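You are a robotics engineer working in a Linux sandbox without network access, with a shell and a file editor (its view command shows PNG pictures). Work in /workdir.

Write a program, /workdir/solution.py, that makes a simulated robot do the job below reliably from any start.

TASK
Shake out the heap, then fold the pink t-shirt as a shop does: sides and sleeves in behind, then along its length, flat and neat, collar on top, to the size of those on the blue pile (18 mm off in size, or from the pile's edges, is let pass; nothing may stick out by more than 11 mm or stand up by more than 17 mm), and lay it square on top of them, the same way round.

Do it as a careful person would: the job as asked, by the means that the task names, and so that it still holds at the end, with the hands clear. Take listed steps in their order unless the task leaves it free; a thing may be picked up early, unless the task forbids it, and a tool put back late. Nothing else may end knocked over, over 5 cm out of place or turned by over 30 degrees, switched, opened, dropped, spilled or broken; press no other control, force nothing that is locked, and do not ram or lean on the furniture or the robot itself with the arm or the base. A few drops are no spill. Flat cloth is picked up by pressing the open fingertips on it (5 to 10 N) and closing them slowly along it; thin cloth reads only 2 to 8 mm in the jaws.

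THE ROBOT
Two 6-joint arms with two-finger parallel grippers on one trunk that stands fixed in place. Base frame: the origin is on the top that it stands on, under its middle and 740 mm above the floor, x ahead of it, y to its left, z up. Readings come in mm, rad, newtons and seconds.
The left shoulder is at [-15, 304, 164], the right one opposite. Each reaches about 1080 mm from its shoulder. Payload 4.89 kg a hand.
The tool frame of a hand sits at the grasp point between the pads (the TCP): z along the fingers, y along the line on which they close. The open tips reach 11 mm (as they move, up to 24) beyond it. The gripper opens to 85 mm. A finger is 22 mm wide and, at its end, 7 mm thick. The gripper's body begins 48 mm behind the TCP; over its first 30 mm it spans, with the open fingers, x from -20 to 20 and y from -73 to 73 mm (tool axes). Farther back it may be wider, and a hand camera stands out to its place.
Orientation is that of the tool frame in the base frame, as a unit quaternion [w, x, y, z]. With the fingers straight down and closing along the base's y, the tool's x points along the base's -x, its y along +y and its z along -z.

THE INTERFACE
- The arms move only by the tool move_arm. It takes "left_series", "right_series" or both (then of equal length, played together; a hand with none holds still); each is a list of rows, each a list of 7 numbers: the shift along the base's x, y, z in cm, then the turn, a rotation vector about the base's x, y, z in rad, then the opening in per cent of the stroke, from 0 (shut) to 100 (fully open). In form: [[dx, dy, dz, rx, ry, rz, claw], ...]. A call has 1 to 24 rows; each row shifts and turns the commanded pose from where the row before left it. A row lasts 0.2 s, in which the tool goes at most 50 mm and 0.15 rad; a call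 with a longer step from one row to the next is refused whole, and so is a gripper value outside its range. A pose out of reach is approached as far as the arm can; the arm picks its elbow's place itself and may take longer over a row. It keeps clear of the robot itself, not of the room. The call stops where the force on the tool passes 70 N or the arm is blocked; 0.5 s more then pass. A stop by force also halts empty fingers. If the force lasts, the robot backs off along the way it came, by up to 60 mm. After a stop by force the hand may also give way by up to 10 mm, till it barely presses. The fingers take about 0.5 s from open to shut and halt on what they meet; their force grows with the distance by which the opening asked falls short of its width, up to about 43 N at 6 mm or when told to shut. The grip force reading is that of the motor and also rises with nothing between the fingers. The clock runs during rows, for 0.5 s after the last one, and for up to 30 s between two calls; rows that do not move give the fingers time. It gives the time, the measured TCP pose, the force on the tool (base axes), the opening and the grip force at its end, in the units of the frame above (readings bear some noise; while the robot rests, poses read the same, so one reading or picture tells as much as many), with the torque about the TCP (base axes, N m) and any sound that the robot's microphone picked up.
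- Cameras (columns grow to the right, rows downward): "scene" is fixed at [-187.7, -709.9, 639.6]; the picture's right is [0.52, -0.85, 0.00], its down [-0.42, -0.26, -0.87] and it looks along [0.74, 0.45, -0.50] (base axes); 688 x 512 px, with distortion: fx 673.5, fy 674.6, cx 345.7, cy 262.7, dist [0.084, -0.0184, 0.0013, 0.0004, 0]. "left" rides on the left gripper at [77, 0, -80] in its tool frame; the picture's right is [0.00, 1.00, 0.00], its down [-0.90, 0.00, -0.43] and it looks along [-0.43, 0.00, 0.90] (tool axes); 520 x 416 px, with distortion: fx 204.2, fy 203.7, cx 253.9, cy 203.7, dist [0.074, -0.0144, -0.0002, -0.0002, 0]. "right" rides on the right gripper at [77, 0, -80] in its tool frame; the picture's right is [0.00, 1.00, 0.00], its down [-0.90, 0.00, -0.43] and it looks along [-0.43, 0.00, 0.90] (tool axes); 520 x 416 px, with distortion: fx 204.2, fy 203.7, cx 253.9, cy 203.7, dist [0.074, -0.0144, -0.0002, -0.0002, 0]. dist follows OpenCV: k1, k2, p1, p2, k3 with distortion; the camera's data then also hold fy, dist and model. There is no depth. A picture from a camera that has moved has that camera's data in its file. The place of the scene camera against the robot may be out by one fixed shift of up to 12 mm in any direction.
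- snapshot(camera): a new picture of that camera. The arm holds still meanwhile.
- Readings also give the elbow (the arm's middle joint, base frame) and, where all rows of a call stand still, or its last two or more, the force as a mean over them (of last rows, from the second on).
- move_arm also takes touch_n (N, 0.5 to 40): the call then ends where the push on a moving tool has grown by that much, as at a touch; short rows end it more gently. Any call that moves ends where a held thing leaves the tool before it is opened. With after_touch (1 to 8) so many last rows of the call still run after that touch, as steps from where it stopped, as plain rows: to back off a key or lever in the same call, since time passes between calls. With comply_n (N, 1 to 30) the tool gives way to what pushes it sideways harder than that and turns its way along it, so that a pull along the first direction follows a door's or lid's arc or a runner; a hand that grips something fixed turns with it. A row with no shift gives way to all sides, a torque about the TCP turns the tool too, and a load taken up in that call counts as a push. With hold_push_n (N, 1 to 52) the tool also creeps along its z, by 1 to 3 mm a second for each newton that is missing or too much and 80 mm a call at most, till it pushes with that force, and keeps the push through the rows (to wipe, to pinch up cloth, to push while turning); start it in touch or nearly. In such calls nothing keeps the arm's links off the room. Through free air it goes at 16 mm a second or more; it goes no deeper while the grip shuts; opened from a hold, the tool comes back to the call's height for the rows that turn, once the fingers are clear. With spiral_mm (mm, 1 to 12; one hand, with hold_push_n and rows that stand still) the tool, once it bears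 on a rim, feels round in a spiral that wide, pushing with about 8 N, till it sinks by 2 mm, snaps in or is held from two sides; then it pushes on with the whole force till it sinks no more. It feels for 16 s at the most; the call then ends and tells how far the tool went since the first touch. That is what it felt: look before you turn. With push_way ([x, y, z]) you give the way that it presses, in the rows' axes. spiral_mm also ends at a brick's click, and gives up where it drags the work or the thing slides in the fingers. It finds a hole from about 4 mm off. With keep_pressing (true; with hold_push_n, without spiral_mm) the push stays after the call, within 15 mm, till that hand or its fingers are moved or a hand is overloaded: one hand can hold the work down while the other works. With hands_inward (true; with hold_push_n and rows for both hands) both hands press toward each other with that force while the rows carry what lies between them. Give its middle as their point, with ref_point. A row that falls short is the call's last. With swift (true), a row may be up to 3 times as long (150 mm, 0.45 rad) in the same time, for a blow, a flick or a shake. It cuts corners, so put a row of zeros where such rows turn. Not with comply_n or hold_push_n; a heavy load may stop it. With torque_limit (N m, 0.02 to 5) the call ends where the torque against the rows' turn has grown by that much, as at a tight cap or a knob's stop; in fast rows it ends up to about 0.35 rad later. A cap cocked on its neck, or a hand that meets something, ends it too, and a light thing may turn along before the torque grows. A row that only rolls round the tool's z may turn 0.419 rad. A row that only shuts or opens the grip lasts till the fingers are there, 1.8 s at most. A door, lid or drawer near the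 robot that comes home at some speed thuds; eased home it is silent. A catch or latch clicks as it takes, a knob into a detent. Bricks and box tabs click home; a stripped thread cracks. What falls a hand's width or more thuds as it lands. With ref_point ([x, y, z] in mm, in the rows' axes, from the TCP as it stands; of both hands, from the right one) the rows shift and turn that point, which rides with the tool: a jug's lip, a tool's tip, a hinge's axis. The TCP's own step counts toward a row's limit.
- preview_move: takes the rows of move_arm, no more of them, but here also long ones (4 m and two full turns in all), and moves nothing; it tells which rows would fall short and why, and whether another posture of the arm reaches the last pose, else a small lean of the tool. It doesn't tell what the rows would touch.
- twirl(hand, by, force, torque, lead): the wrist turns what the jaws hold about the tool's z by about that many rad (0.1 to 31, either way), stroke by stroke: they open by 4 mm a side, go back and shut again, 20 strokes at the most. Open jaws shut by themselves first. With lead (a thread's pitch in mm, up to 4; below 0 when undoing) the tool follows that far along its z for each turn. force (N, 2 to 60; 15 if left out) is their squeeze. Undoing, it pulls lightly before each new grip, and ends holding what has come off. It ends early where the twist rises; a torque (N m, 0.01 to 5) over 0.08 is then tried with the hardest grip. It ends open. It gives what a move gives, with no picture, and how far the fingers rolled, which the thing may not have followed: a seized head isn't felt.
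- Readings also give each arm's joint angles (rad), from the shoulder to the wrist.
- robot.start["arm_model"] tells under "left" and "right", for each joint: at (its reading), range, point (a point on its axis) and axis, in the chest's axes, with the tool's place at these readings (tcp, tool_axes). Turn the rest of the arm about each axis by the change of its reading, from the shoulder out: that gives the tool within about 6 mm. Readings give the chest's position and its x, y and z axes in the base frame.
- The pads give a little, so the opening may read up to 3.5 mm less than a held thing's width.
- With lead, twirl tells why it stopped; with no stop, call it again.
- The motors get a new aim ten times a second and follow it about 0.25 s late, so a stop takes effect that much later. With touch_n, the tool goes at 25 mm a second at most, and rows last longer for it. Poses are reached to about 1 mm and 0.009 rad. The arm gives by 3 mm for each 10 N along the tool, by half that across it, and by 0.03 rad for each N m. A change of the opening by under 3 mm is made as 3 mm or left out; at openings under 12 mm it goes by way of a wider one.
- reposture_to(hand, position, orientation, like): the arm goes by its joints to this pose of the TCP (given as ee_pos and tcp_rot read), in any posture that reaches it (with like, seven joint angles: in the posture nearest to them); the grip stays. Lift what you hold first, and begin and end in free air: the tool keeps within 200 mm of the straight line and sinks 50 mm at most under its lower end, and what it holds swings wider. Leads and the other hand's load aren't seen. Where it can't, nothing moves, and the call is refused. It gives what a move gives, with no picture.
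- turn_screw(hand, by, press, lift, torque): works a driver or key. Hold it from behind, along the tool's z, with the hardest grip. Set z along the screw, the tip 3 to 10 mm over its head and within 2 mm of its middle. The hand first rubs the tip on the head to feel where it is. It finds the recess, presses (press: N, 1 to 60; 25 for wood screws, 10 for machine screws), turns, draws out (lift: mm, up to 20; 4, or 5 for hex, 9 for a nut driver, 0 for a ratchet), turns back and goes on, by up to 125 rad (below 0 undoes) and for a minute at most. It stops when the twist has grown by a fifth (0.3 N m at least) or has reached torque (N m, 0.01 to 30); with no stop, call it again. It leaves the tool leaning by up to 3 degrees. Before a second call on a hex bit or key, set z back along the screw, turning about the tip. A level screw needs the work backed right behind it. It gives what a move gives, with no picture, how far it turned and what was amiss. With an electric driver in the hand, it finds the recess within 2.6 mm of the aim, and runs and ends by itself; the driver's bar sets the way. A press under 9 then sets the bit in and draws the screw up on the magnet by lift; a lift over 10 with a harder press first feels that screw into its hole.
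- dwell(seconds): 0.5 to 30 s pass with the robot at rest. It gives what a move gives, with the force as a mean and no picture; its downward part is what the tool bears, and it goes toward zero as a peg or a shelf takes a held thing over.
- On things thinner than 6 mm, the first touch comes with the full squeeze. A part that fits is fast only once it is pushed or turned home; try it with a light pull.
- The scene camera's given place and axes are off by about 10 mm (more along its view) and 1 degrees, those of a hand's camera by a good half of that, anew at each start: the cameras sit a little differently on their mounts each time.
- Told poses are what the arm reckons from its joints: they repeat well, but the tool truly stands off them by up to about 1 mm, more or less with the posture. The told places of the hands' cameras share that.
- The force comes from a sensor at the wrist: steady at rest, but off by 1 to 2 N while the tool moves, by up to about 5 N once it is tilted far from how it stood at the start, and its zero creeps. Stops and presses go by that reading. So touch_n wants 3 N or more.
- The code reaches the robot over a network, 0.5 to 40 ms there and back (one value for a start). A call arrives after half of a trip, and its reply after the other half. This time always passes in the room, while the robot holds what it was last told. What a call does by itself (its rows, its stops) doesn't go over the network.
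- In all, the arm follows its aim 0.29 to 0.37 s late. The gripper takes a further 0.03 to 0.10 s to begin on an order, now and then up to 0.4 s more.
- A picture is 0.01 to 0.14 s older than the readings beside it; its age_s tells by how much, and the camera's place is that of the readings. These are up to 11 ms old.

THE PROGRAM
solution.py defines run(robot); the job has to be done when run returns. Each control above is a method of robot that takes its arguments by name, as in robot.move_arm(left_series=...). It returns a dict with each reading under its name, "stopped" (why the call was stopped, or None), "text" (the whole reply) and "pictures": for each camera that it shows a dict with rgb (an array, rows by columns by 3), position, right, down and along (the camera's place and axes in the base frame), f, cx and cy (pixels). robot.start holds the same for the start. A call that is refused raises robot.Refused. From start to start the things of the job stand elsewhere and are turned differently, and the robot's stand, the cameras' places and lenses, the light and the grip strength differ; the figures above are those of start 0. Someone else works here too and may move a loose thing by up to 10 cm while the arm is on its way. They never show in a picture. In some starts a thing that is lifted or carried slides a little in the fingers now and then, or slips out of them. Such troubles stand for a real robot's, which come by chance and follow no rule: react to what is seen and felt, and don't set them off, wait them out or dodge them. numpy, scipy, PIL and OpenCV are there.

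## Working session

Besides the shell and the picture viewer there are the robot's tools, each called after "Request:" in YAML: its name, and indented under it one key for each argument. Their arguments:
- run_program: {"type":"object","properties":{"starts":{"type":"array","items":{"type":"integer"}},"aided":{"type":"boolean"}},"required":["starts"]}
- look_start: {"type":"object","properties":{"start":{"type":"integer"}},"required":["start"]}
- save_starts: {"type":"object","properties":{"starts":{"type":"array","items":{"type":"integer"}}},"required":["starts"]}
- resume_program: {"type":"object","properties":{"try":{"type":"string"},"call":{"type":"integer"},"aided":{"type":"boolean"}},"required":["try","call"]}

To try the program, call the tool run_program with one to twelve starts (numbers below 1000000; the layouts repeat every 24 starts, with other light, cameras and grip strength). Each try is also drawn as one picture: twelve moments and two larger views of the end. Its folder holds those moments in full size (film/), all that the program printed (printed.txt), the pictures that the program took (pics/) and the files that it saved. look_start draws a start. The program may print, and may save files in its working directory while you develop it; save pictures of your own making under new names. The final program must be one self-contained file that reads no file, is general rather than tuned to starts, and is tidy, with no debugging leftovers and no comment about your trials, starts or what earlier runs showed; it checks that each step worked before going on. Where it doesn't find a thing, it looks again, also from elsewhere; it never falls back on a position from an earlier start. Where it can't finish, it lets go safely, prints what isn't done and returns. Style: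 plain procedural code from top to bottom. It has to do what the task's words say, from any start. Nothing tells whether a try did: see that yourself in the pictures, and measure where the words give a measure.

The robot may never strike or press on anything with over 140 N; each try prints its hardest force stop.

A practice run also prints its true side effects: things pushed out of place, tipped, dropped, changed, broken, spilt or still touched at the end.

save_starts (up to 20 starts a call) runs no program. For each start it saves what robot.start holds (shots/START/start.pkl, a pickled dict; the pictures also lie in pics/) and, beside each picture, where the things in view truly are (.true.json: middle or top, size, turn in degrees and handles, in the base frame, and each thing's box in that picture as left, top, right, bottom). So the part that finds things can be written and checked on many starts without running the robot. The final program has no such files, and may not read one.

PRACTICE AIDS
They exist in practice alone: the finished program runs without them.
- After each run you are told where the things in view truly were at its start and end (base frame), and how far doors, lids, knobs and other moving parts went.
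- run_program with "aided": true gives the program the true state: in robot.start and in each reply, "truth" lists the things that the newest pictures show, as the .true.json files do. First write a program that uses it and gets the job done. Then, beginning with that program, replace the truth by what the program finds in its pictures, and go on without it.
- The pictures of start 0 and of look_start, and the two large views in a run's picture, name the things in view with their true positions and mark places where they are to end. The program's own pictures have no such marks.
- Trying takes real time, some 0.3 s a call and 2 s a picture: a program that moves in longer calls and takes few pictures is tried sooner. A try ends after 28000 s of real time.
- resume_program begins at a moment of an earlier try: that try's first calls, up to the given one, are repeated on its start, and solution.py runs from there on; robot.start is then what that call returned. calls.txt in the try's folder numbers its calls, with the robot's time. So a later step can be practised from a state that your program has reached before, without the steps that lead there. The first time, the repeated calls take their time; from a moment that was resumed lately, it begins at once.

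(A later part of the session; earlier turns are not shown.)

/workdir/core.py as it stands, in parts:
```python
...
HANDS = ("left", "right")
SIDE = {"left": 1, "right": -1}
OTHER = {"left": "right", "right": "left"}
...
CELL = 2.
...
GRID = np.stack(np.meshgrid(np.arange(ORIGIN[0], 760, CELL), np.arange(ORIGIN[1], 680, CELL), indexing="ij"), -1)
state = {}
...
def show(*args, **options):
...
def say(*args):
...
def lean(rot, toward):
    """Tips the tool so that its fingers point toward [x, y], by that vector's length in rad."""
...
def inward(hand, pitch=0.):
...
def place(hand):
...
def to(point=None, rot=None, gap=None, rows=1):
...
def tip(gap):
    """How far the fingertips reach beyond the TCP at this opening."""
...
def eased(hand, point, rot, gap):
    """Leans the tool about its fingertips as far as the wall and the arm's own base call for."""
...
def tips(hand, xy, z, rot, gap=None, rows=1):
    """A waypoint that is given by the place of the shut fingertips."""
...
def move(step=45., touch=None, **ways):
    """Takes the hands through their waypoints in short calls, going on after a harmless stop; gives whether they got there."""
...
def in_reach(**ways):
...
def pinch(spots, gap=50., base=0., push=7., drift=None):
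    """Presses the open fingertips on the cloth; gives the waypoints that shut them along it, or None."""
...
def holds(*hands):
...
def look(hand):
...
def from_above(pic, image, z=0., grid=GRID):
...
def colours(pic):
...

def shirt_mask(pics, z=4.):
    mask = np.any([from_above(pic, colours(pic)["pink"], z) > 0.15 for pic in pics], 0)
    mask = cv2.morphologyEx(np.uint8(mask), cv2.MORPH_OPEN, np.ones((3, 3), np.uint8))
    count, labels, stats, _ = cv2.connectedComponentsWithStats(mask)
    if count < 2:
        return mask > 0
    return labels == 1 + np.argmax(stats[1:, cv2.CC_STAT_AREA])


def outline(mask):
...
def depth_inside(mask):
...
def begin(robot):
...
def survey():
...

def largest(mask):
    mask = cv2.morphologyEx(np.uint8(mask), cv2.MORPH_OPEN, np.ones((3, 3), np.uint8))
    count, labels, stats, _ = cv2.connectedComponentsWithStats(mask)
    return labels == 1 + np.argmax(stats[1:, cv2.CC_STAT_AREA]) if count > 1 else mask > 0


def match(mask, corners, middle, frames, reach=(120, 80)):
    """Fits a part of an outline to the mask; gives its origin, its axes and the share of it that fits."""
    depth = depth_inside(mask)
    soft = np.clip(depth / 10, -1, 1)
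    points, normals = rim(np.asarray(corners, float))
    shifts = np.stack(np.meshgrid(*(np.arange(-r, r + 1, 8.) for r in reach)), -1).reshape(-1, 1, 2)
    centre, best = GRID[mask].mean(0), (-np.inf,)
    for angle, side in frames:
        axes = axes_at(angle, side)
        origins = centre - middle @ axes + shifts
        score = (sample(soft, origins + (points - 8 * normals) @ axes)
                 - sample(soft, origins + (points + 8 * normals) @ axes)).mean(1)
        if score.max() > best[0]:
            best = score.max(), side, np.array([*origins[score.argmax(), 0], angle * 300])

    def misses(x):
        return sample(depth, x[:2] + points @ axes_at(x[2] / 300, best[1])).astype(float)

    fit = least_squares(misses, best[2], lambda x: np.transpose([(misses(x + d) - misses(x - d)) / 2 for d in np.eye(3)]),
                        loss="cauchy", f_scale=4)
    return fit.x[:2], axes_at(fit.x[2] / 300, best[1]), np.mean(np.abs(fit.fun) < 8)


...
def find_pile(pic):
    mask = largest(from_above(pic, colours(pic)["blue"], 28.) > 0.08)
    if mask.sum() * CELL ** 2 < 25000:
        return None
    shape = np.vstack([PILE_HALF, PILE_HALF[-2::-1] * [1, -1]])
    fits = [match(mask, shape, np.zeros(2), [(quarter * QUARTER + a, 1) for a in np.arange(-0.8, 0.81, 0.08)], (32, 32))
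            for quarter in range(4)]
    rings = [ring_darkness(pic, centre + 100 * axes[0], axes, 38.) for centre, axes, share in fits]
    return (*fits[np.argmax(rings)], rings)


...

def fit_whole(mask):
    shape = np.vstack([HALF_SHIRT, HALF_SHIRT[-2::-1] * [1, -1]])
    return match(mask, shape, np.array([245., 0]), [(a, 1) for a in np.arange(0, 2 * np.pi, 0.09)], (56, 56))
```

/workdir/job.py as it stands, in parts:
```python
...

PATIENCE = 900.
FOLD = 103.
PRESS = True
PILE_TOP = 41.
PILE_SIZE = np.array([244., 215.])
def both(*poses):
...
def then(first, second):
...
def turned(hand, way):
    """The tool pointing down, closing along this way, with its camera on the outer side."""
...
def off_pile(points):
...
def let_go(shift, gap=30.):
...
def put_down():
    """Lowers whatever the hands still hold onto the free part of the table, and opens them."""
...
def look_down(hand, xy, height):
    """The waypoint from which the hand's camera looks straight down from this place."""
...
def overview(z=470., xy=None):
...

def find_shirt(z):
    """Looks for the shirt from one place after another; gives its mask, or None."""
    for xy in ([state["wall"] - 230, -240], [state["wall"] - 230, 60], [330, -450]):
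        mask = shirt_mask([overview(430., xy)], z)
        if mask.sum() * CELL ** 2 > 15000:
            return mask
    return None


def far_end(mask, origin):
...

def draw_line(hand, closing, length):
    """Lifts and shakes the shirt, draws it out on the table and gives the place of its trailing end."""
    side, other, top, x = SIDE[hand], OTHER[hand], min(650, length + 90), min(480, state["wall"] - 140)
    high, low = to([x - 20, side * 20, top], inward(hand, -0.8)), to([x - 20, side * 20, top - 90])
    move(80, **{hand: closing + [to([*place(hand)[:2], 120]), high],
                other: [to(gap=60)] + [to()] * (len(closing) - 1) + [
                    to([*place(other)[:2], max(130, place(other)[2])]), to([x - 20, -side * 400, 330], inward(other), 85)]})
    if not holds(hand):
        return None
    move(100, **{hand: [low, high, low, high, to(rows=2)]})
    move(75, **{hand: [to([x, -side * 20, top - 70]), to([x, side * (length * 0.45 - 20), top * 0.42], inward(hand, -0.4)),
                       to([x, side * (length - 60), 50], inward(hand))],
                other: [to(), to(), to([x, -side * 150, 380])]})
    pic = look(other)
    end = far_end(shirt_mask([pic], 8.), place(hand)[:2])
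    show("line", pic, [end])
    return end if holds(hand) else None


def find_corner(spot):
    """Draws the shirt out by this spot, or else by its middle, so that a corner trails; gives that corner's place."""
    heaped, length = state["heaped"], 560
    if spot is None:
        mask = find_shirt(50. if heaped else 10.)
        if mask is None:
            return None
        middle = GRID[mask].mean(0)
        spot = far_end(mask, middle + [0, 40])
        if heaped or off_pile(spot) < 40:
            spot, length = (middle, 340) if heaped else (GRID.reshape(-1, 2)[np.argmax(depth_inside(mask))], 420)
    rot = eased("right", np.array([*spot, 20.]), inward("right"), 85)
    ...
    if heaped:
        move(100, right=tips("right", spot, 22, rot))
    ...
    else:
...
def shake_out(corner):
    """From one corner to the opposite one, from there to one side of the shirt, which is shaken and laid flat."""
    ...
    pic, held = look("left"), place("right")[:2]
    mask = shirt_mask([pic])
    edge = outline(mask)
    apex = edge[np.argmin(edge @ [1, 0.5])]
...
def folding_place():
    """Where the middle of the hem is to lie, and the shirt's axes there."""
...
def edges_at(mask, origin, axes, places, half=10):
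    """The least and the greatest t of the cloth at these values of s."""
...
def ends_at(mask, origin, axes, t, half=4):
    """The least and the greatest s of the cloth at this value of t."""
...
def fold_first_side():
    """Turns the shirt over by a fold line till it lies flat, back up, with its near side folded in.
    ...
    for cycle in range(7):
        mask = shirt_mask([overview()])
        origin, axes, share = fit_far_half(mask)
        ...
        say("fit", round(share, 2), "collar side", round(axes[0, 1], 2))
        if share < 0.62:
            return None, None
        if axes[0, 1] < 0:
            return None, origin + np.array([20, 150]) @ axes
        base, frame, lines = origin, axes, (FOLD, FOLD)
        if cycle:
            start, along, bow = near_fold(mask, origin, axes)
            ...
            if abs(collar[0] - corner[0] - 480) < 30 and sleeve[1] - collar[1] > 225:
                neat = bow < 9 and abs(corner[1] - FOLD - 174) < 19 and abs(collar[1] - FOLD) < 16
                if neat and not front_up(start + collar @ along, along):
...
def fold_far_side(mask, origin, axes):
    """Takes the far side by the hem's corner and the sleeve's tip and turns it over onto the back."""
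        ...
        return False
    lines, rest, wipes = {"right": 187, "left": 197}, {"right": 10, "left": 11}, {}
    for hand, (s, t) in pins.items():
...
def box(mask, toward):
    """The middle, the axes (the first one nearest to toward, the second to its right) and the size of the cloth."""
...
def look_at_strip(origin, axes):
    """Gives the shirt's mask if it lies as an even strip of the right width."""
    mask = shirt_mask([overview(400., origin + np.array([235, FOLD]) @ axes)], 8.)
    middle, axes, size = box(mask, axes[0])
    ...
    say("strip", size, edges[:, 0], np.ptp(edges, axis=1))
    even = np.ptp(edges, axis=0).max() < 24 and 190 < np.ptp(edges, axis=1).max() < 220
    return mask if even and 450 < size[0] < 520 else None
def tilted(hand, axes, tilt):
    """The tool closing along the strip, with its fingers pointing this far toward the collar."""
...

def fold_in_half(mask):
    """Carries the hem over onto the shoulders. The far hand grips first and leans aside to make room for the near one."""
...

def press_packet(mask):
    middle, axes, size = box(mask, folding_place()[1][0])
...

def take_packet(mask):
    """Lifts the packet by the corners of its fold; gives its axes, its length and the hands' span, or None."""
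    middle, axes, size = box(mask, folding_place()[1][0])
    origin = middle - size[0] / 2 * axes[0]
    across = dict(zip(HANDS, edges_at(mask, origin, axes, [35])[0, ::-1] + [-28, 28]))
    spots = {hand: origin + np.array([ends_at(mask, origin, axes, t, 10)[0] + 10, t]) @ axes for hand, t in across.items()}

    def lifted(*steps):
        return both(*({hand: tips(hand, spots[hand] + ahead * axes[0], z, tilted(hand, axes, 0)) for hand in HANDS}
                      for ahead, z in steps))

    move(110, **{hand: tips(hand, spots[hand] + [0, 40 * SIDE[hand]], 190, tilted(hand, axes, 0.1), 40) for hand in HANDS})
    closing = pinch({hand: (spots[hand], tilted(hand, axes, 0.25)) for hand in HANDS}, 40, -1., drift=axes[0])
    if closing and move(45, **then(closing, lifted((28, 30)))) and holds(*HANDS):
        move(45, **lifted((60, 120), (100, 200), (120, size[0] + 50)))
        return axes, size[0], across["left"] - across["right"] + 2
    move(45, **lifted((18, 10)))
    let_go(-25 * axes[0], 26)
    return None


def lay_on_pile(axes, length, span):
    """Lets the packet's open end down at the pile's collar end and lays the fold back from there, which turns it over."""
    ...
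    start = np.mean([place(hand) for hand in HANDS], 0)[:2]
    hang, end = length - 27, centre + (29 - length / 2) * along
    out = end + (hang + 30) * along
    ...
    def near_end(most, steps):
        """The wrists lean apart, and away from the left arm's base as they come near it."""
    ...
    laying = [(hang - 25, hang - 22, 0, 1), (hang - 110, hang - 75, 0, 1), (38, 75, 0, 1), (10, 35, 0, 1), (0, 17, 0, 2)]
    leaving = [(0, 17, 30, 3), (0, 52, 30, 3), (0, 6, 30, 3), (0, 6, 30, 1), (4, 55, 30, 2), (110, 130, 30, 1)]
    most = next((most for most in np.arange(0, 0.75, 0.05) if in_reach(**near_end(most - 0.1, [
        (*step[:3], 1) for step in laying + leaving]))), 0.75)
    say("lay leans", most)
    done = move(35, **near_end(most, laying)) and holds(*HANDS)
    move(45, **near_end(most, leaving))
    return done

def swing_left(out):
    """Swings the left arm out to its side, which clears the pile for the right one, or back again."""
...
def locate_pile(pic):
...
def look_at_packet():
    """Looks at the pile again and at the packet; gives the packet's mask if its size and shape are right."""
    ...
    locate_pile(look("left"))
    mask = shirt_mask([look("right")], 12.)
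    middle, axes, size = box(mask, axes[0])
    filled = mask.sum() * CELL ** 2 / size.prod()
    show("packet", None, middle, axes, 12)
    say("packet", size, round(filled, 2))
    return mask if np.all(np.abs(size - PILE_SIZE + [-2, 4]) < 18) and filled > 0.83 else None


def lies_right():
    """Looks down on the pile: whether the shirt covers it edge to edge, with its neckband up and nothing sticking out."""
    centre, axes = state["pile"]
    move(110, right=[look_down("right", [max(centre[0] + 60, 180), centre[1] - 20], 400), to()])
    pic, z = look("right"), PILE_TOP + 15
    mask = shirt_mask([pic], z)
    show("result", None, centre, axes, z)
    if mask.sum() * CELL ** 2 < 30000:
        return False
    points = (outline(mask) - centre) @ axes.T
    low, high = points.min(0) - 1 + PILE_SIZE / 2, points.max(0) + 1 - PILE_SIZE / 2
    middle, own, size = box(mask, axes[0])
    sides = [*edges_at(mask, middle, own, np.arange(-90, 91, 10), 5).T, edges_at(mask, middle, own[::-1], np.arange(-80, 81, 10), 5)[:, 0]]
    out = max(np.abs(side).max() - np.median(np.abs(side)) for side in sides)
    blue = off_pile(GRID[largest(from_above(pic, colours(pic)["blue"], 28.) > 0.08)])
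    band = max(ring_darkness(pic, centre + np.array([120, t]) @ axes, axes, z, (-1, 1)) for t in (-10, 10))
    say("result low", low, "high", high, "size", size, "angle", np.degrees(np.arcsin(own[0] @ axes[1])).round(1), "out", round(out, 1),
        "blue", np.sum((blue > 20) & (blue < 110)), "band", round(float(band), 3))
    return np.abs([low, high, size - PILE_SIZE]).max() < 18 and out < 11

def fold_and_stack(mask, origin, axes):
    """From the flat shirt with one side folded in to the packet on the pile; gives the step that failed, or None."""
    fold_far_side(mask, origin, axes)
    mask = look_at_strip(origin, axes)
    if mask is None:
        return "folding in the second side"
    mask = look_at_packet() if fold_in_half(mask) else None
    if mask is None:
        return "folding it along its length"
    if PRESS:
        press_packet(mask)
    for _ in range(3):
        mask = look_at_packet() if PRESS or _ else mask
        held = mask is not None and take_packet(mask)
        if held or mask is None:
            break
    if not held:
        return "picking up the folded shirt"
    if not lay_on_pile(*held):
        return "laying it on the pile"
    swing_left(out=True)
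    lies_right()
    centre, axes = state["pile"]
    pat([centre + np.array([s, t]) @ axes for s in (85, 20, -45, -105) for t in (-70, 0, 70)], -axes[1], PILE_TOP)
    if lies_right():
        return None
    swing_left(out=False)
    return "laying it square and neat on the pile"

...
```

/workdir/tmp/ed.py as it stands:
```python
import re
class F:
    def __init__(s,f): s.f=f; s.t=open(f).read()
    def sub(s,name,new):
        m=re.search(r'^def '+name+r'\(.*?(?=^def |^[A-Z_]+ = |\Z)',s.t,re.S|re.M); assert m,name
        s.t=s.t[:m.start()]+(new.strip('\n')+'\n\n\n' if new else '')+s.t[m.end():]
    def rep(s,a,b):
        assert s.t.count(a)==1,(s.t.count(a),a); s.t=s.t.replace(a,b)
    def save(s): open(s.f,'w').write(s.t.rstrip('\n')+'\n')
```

View /workdir/tmp/m.png

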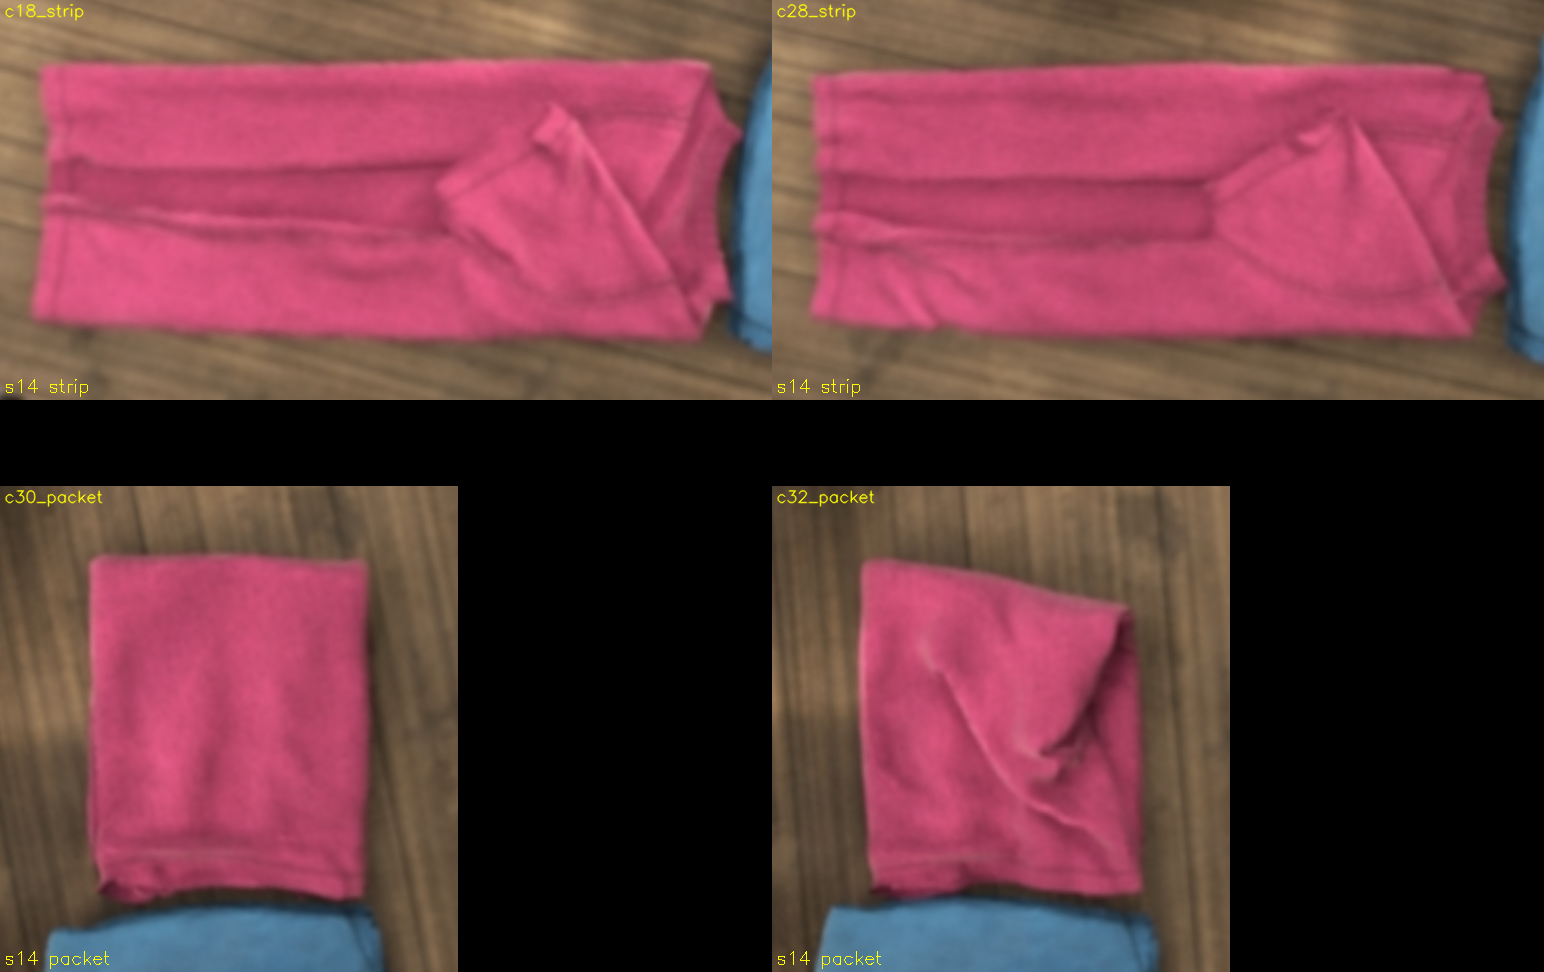

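```bash
cd /workdir; awk '/t=34[89]|t=35[0-9]|t=36[0-7]/' runs/050_start14/log.txt | cut -c1-260; grep -n "" runs/050_start14/calls.txt | sed -n '150,215p' | cut -c1-150 | tail -42
```

```text
[6166s t=348.4] L[303  90 298] F[ 0.6 -0.4  1. ] w85.2 g0.0 R[ 332 -159  329] F[ 0.5  0.1 -0.1] w85.2 g0.0 
[6203s t=354.9] L[303  90 298] F[ 0.6 -0.4  1. ] w85.2 g0.0 R[ 354 -228   29] F[-4.2 -1.6 25.6] w37.6 g6.4 
[6212s t=356.2] L[303  90 298] F[0.7 0.3 1.2] w85.2 g0.1 R[ 241 -222   72] F[ 0.5 -1.3  0. ] w35.2 g0.1 ['stopped in row 4 (right hand): the held thing left the tool; the commanded pose is now the measured one']
[6253s t=361.7] L[303  90 298] F[ 0.6 -0.4  1.5] w85.2 g0.0 R[ 186 -130   69] F[ 0.9 -1.2 -0.2] w35.2 g0.1 
[6285s t=365.2] L[303  90 298] F[ 0.6 -0.4  1.2] w85.2 g0.0 R[ 327 -102  150] F[ 0.6 -0.3  0.7] w35.2 g0.2 
[6286s t=367.3] L[301  90 300] F[ 0.5 -0.5  1.2] w85.2 g0.0 R[ 331 -159  330] F[ 0.3 -1.  -0.7] w85.2 g0.1 
150:150 348.7 s preview_move
151:151 348.7 s preview_move
152:152 348.7 s preview_move
153:153 348.7 s preview_move
154:154 348.7 s preview_move
155:155 348.7 s preview_move
156:156 348.7 s preview_move
157:157 348.7 s preview_move
158:158 354.9 s move_arm
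159:159 356.2 s move_arm
160:160 361.7 s move_arm
161:161 365.2 s move_arm
162:162 367.3 s move_arm
163:163 367.3 s snapshot
164:164 367.5 s snapshot
165:165 369.6 s move_arm
166:166 370.5 s move_arm
167:167 371.4 s move_arm
168:168 373.3 s move_arm
169:169 375.6 s move_arm
170:170 375.6 s snapshot
171:171 375.8 s snapshot
172:172 378.0 s move_arm
173:173 378.9 s move_arm
174:174 379.8 s move_arm
175:175 381.7 s move_arm
176:176 384.0 s move_arm
177:177 384.0 s snapshot
178:178 384.1 s snapshot
179:179 386.3 s move_arm
180:180 387.2 s move_arm
181:181 388.1 s move_arm
182:182 390.0 s move_arm
183:183 391.9 s move_arm
184:184 392.8 s move_arm
185:185 392.8 s snapshot
```

```bash
cd /workdir; for s in 6 17 9; do echo == $s; grep -B1 -A1 "left the tool" runs/050_start$s/log.txt | cut -c1-200; done
```

```text
== 6
[5160s t=231.7] L[-111  770  280] F[-0.2  0.5  0.2] w85.0 g0.1 R[270 152  71] F[-0.6 -0.5 16.1] w37.4 g3.1 
[5190s t=233.1] L[-111  770  280] F[-0.1  0.9  0.1] w85.0 g0.1 R[236 213  89] F[0.5 0.1 0.6] w35.5 g0.0 ['stopped in row 5 (right hand): the held thing left the tool; the commanded pose is now the mea
[5289s t=238.6] L[-111  770  280] F[0.  0.8 0.1] w85.0 g0.1 R[144 243  71] F[-1.1 -3.5 18.8] w37.8 g4.5 
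[5311s t=240.2] L[-111  770  279] F[0.  0.8 0.4] w85.0 g0.1 R[156 127 111] F[-0.4  0.3  0.5] w35.1 g0.1 ['stopped in row 5 (right hand): the held thing left the tool; the commanded pose is now the mea
[5369s t=244.3] L[-111  770  279] F[-0.1  0.3  0.5] w85.0 g0.0 R[ 92 213 191] F[0.7 0.1 0.2] w35.1 g0.0 
== 17
[4985s t=214.5] L[-110  770  280] F[ 0.3 -0.5  0.1] w85.0 g0.1 R[201 146  71] F[-2.7 -1.4 16.5] w38.5 g4.5 
[5008s t=215.8] L[-110  770  280] F[ 0.6 -0.2 -0.1] w85.0 g0.1 R[176 210  88] F[-0.4  0.1  0.5] w35.3 g0.1 ['stopped in row 5 (right hand): the held thing left the tool; the commanded pose is now the 
[5112s t=221.2] L[-110  770  280] F[-0.1 -1.1  0. ] w85.0 g0.0 R[ 91 254  71] F[-2.3 -0.8 18.1] w36.8 g2.8 
== 9
[4852s t=187.2] L[241 200 300] F[-0.5 -0.1 -0.5] w85.1 g0.0 R[ 301 -139   28] F[-2.  -1.2 23.1] w37.6 g5.2 
[4880s t=188.7] L[241 200 300] F[-0.7 -0.3 -0.6] w85.1 g0.1 R[ 200 -135   69] F[0.5 0.4 0. ] w36.0 g0.0 ['stopped in row 5 (right hand): the held thing left the tool; the commanded pose is now the mea
[4962s t=194.1] L[241 200 300] F[-0.3 -1.  -0.3] w85.1 g0.0 R[133 -42  70] F[ 1.3 -0.6 -0.1] w36.0 g0.1 
--
[5641s t=257.8] L[-109  769  282] F[-0.2 -0.1 -0.1] w84.8 g0.0 R[131 135  72] F[-0.3 -0.9 17.9] w38.0 g4.3 ['hardest press of base, trunk or arm so far: 34 N']
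[5660s t=259.2] L[-109  769  282] F[-0.2  0.   0.1] w84.8 g0.1 R[116 201 110] F[ 0.9  0.9 -0.3] w36.0 g0.0 ['hardest press of base, trunk or arm so far: 34 N', 'stopped in row 5 (right hand): the held
[5724s t=264.7] L[-109  770  282] F[0.1 0.  0. ] w84.8 g0.0 R[ 38 257  87] F[ 0.9 -0.2  0.3] w36.0 g0.1 ['hardest press of base, trunk or arm so far: 34 N']
```

```bash
cd /workdir; cat > tmp/e1.py <<'E'
import sys; sys.path.insert(0,'/workdir/tmp')
from ed import F
c=F('/workdir/core.py')
c.sub('fit_whole','')
c.sub('shirt_mask','''
def largest(mask):
    mask = cv2.morphologyEx(np.uint8(mask), cv2.MORPH_OPEN, np.ones((3, 3), np.uint8))
    count, labels, stats, _ = cv2.connectedComponentsWithStats(mask)
    return labels == 1 + np.argmax(stats[1:, cv2.CC_STAT_AREA]) if count > 1 else mask > 0


def area(mask):
    return mask.sum() * CELL ** 2


def pink_mask(pic, z):
    return largest(from_above(pic, colours(pic)["pink"], z) > 0.15)


def blue_mask(pic):
    return largest(from_above(pic, colours(pic)["blue"], 28.) > 0.08)


def shirt_mask(pic, z=4.):
    mask = pink_mask(pic, z)
    if area(mask) < 8000:
        raise LookupError("the shirt is not in view")
    return mask
''')
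i=c.t.rindex('def largest'); j=c.t.index('def match')
c.t=c.t[:i]+c.t[j:]
c.rep('''    mask = largest(from_above(pic, colours(pic)["blue"], 28.) > 0.08)
    if mask.sum() * CELL ** 2 < 25000:''','''    mask = blue_mask(pic)
    if area(mask) < 25000:''')
c.save()

j=F('/workdir/job.py')
j.rep('PATIENCE = 900.','PATIENCE = 600.')
j.rep('PRESS = True\n','')
j.sub('find_shirt','''
def find_shirt(z):
    """Looks for the shirt from one place after another."""
    for xy in ([state["wall"] - 230, -240], [state["wall"] - 230, 60], [330, -450]):
        mask = pink_mask(overview(430., xy), z)
        if area(mask) > 15000:
            return mask
    raise LookupError("the shirt is not on the table")
''')
j.sub('draw_line','''
def draw_line(hand, closing, length):
    """Lifts and shakes the shirt, draws it out on the table and gives the place of its trailing end."""
    side, other, top, x = SIDE[hand], OTHER[hand], min(650, length + 90), min(480, state["wall"] - 140)
    high, low = to([x - 20, side * 20, top], inward(hand, -0.8)), to([x - 20, side * 20, top - 90])
    move(**{hand: closing, other: to(gap=60)})
    move(80, **{hand: [to([*place(hand)[:2], 120]), high],
                other: [to([*place(other)[:2], max(130, place(other)[2])]), to([x - 20, -side * 400, 330], inward(other), 85)]})
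    if not holds(hand):
        return None
    move(100, **{hand: [low, high, low, high, to(rows=2)]})
    move(75, **{hand: [to([x, -side * 20, top - 70]), to([x, side * (length * 0.45 - 20), top * 0.42], inward(hand, -0.4)),
                       to([x, side * (length - 60), 50], inward(hand))],
                other: [to(), to(), to([x, -side * 150, 380])]})
    pic = look(other)
    end = far_end(shirt_mask(pic, 8.), place(hand)[:2])
    show("line", pic, [end])
    return end if holds(hand) else None
''')
j.sub('find_corner','''
def grip_near(mask, spot):
    """The place on the cloth, clear of the pile's edges, that is nearest to this spot."""
    points = GRID[(depth_inside(mask) > 10) & (np.abs(off_pile(GRID)) > 35)]
    return points[np.argmin(np.linalg.norm(points - spot, axis=1))] if len(points) else spot


def find_corner(spot, attempt):
    """Draws the shirt out by this spot, else by its middle or one of its ends, so that a corner trails; gives that corner's place."""
    heaped, length = state["heaped"], 560
    if spot is None:
        mask = find_shirt(50. if heaped else 10.)
        middle = GRID[mask].mean(0)
        spot = far_end(mask, middle + [0, 40 if attempt % 2 else -40])
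        if heaped or off_pile(spot) < 10:
            spot, length = middle, 340 if heaped else 420
        spot = spot if heaped else grip_near(mask, spot)
    rot = eased("right", np.array([*spot, 20.]), inward("right"), 85)
    move(100, right=tips("right", spot, 180, rot, 85), left=to([420, 560, 330], inward("left")))
    if heaped:
        move(100, right=tips("right", spot, 22, rot))
        closing = {"right": [to(gap=gap) for gap in (68, 51, 34, 17, 0, 0, 0, 0)]}
    else:
        closing = pinch({"right": (spot, rot)}, base=PILE_TOP * (off_pile(spot) < 0))
    corner = closing and draw_line("right", closing["right"], length)
    state["heaped"] = heaped and corner is None and attempt < 2
    return corner
''')
j.rep('mask = shirt_mask([pic])\n','mask = shirt_mask(pic)\n')
j.rep('''        mask = shirt_mask([overview()])''','''        mask = shirt_mask(overview())''')
j.rep('''        if share < 0.62:
            return None, None
        if axes[0, 1] < 0:
            return None, origin + np.array([20, 150]) @ axes
        base, frame, lines = origin, axes, (FOLD, FOLD)
''','''        if axes[0, 1] < 0 and share > 0.48:
            return None, grip_near(mask, origin + np.array([20, 150]) @ axes)
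        if share < 0.62:
            break
        base, frame, lines = origin, axes, (FOLD - 10, FOLD - 8)
''')
j.rep('neat = bow < 9 and abs(corner[1] - FOLD - 174) < 19 and abs(collar[1] - FOLD) < 16','neat = bow < 9 and 254 < corner[1] < 283 and 84 < collar[1] < 108')
j.rep('{"right": 187, "left": 197}','{"right": 189, "left": 199}')
j.rep('mask = shirt_mask([overview(400., origin + np.array([235, FOLD]) @ axes)], 8.)','mask = shirt_mask(overview(400., origin + np.array([235, FOLD]) @ axes), 8.)')
j.rep('190 < np.ptp(edges, axis=1).max() < 220','186 < np.ptp(edges, axis=1).max() < 220')
j.sub('fold_in_half','''
def take_hem(grips, axes):
    """The far hand grips its corner of the hem and leans aside to make room for the near one; gives whether both hold."""
    far, near = grips["left"], grips["right"]
    aside = tips("right", [350, near[1] - 170], 170, tilted("right", axes, 0), 44)
    move(110, right=aside, left=tips("left", far + [-30, 330], 200, tilted("left", axes, 0), 44))
    tilt = next((a for a in (0, -0.08, -0.16, -0.24)
                 if in_reach(left=[tips("left", far - [0, 12], z, tilted("left", axes, a)) for z in (80, 0)])), -0.32)
    say("hem tilt", tilt)
    ways = pinch({"left": (far + 25 * tilt * axes[0], tilted("left", axes, tilt))}, 44, drift=0.7 * axes[0])
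    if ways and move(left=ways["left"] + [tips("left", far + 20 * axes[0], 14, tilted("left", axes, -0.6))]) and holds("left"):
        ways = pinch({"right": (near, tilted("right", axes, 0))}, 44, drift=0.7 * axes[0])
        if ways and move(right=ways["right"] + [tips("right", near + 18 * axes[0], 12, tilted("right", axes, 0))],
                         left=to()) and holds(*HANDS):
            return True
    let_go(-12 * axes[0], 26)
    return False


def fold_in_half(mask):
    """Carries the hem over onto the shoulders; gives whether it was taken."""
    middle, axes, size = box(mask, folding_place()[1][0])
    origin = middle - size[0] / 2 * axes[0]
    points = (outline(mask) - origin) @ axes.T
    hem, top = edges_at(mask, origin, axes, [30, 410])
    across = dict(zip(HANDS, hem[::-1] + [-19, 19]))
    grips = {hand: np.array([points[np.abs(points[:, 1] - t) < 10, 0].min() + 10, t]) for hand, t in across.items()}
    show("hem", None, [origin + grip @ axes for grip in grips.values()])
    if not take_hem({hand: origin + grip @ axes for hand, grip in grips.items()}, axes):
        return False
    arcs = {hand: [] for hand in HANDS}
    for hand, (s, t) in grips.items():
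        start, end = np.array([s + 20, t]), np.array([size[0] - 30, t + top.mean() - hem.mean()])
        for a in np.linspace(0, np.pi, 10)[1:]:
            share = (1 - np.cos(a)) / 2
            rot = tilted(hand, axes, -0.15 * share - 0.6 * (1 - share) * (hand == "left"))
            arcs[hand].append(tips(hand, origin + (start + (end - start) * share) @ axes, 170 * np.sin(a) + 4 + 20 * share, rot))
        arcs[hand].append(to())
    move(**arcs)
    wipe = np.clip(min(off_pile(place(hand)[:2]) for hand in HANDS) - 22, 4, 38)
    move(**{hand: [to(gap=20, rows=3), to(place(hand) + [*(wipe * axes[0]), -3], rows=3),
                   to(place(hand) + [*(min(wipe + 25, 42) * axes[0]), 70])] for hand in HANDS})
    move(70, left=to(place("left") + [60, 120, 80]), right=to(place("right") + [20, -80, 80]))
    return True
''')
j.sub('pat','''
def pat(spot, way):
    """Presses the open fingertips of the right hand on this spot of the pile, if it can reach it."""
    for toward in ([0, 0], [-0.25, 0], [0, 0.25], [-0.25, 0.25]):
        rot = eased("right", np.array([*spot, PILE_TOP]), lean(turned("right", way), toward), 36)
        rise = np.abs(rot.as_matrix()[2, :2]) @ [11, 22]
        low = np.array([*spot, PILE_TOP + 1 + rise]) - rot.apply([0, 0, tip(36)])
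        above = to(low + [0, 0, 60], rot, 36)
        if in_reach(right=[above, to(low - [0, 0, 3])]):
            if state["gap"]["right"] != 36:
                move(90, right=[to(low + [0, 0, 110], rot, 36), above])
            move(70, right=[above, to(low, rows=2), to(), above])
            return
''')
j.sub('press_packet','')
j.sub('take_packet','''
def take_packet(mask):
    """Lifts the packet by the corners of its fold; gives its axes and the hands' span, or None."""
    middle, axes, size = box(mask, folding_place()[1][0])
    origin = middle - size[0] / 2 * axes[0]
    across = dict(zip(HANDS, edges_at(mask, origin, axes, [35])[0, ::-1] + [-28, 28]))
    spots = {hand: origin + np.array([ends_at(mask, origin, axes, t, 10)[0] + 10, t]) @ axes for hand, t in across.items()}

    def lifted(*steps):
        return both(*({hand: tips(hand, spots[hand] + ahead * axes[0], z, tilted(hand, axes, 0)) for hand in HANDS}
                      for ahead, z in steps))

    move(110, **{hand: tips(hand, spots[hand] + [0, 40 * SIDE[hand]], 190, tilted(hand, axes, 0.1), 40) for hand in HANDS})
    closing = pinch({hand: (spots[hand], tilted(hand, axes, 0.25)) for hand in HANDS}, 40, -1., drift=axes[0])
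    if closing and move(**then(closing, lifted((28, 30)))):
        if holds(*HANDS):
            move(**lifted((60, 120), (100, 200), (120, 300)))
            return axes, across["left"] - across["right"] + 2
        move(**lifted((18, 10)))
    let_go(-25 * axes[0], 26)
    return None
''')
j.rep('def lay_on_pile(axes, length, span):','def lay_on_pile(axes, span):')
j.rep('hang, end = length - 27, centre + (29 - length / 2) * along','hang, end = 218, centre - 91 * along')
j.rep('''    leaving = [(0, 17, 30, 3), (0, 52, 30, 3), (0, 6, 30, 3), (0, 6, 30, 1), (4, 55, 30, 2), (110, 130, 30, 1)]
''','''    opening, pressing = [(0, 17, 30, 3), (0, 52, 30, 3)], [(14, 52, 30, 1), (14, 6, 30, 3), (14, 6, 30, 1), (14, 55, 30, 2)]
''')
j.rep('for step in laying + leaving]))), 0.75)','for step in laying + opening + pressing]))), 0.75)')
j.rep('''    move(45, **near_end(most, leaving))
''','''    for steps in (opening, pressing, [(18, 62, 30, 1), (110, 130, 30, 1)]):
        move(**near_end(most, steps))
''')
j.rep('mask = shirt_mask([look("right")], 12.)','mask = shirt_mask(look("right"), 12.)')
j.rep('filled = mask.sum() * CELL ** 2 / size.prod()','filled = area(mask) / size.prod()')
j.rep('np.all(np.abs(size - PILE_SIZE + [-2, 4]) < 18)','np.all(np.abs(size - [254, 208]) < 17)')
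j.sub('lies_right','''
def lies_right():
    """Looks down on the pile: whether the shirt covers it edge to edge, with nothing sticking out."""
    centre, axes = state["pile"]
    move(110, right=[to(place("right") + [30, -30, 70]), look_down("right", [max(centre[0] + 60, 180), centre[1] - 20], 400), to()])
    pic, z = look("right"), PILE_TOP + 15
    mask = shirt_mask(pic, z)
    show("result", None, centre, axes, z)
    points = (outline(mask) - centre) @ axes.T
    low, high = points.min(0) - 1 + PILE_SIZE / 2, points.max(0) + 1 - PILE_SIZE / 2
    middle, own, size = box(mask, axes[0])
    sides = [*edges_at(mask, middle, own, np.arange(-90, 91, 10), 5).T,
             edges_at(mask, middle, own[::-1], np.arange(-80, 81, 10), 5)[:, 0]]
    out = max(np.abs(side).max() - np.median(np.abs(side)) for side in sides)
    blue = off_pile(GRID[blue_mask(pic)])
    say("result low", low, "high", high, "size", size, "angle", np.degrees(np.arcsin(own[0] @ axes[1])).round(1), "out", round(out, 1), "blue", np.sum((blue > 20) & (blue < 110)))
    return np.abs([low, high, size - PILE_SIZE]).max() < 16.5 and out < 10.5 and np.sum((blue > 20) & (blue < 110)) < 60
''')
j.sub('fold_and_stack','''
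def fold_and_stack(mask, origin, axes):
    """From the flat shirt with one side folded in to the packet on the pile; gives the step that failed, or None."""
    fold_far_side(mask, origin, axes)
    for _ in range(3):
        mask = look_at_strip(origin, axes)
        if mask is None:
            return "folding in the second side"
        if fold_in_half(mask):
            break
    for _ in range(3):
        mask = look_at_packet()
        if mask is None:
            return "folding the shirt along its length"
        held = take_packet(mask)
        if held:
            break
    else:
        return "picking up the folded shirt"
    if not lay_on_pile(*held):
        return "laying the shirt on the pile"
    swing_left(out=True)
    centre, axes = state["pile"]
    for s in (85, 20, -45, -103):
        for t in (-66, 0, 66):
            pat(centre + np.array([s, t]) @ axes, -axes[1])
    return None if lies_right() else "laying the shirt square and neat on the pile"
''')
j.sub('run','''
def find_pile_anywhere(pics):
    """Looks for the pile in the survey's pictures, then from other places."""
    if any(locate_pile(pics[k]) for k in (4, 2, 6, 0, 1)):
        return True
    for xy in ([300, 300], [300, 60], [400, 200]):
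        move(110, left=[look_down("left", xy, 430), to()], right=to([380, -420, 330], inward("right")))
        if locate_pile(look("left")):
            return True
    return False


def run(robot):
    begin(robot)
    if not find_pile_anywhere(survey()):
        print("Not done: the blue pile was not found, and the shirt was left as it lay.")
        return
    state["heaped"], spot, attempt, undone = True, None, 0, "shaking out the shirt"
    while undone and state["reply"]["time"] < PATIENCE:
        if place("left")[1] > 700:
            swing_left(out=False)
        undone, flat = "shaking out the shirt", None
        try:
            corner, spot = find_corner(spot, attempt), None
            if corner is not None and shake_out(corner):
                flat, spot = fold_first_side()
            if flat:
                undone = "folding the shirt"
                undone = fold_and_stack(*flat)
        except (LookupError, robot.Refused) as trouble:
            undone, spot = f"{undone} ({trouble})", None
        say("UNDONE", undone)
        if undone:
            put_down()
        attempt += 1
    print(f"Not done: {undone}." if undone else "Done.")
''')
j.save()
E
python3 tmp/e1.py; grep -n "shirt_mask(\[" *.py; python3 -c "import job"; grep -n "def fold_far_side" -A 32 job.py | tail -8
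```

```text
dbg.py:78:    pic=core.look('right'); close_up('result',pic,c,ax,58); m,a,size=box(shirt_mask([pic],58.),ax[0]); print('result',(m-c)@ax.T,size,np.degrees(np.arcsin(a[0]@ax[1])).round(1),'top',truth()['top_z'])
dbg.py:90:        pic=core.look('right'); m=shirt_mask([pic],54.)
steps.py:21:    pic=look(o); q=far_end(shirt_mask([pic],8.),place(hand)[:2]); show('line',pic,[q])
steps.py:39:    pic=look('right'); c=GRID[shirt_mask([pic],50.)].mean(0)
steps.py:51:    pic=look('right'); mask=shirt_mask([pic]); O=outline(mask); B=place('left')[:2]
steps.py:76:    o,ax,q=fit_far_half(shirt_mask([pic])); print('fit',round(q,2))
steps.py:102:    o,ax,q=fit_far_half(shirt_mask([pic])); print('fit',round(q,2))
steps.py:154:    c,ax,size=box(shirt_mask([pic],10.),toward); print('strip',c,ax[0],size)
310-    done = holds(*HANDS)
311-    move(45, **wipes)
312-    return done
313-
314-
315-def box(mask, toward):
316-    """The middle, the axes (the first one nearest to toward, the second to its right) and the size of the cloth."""
317-    points = outline(mask)
```

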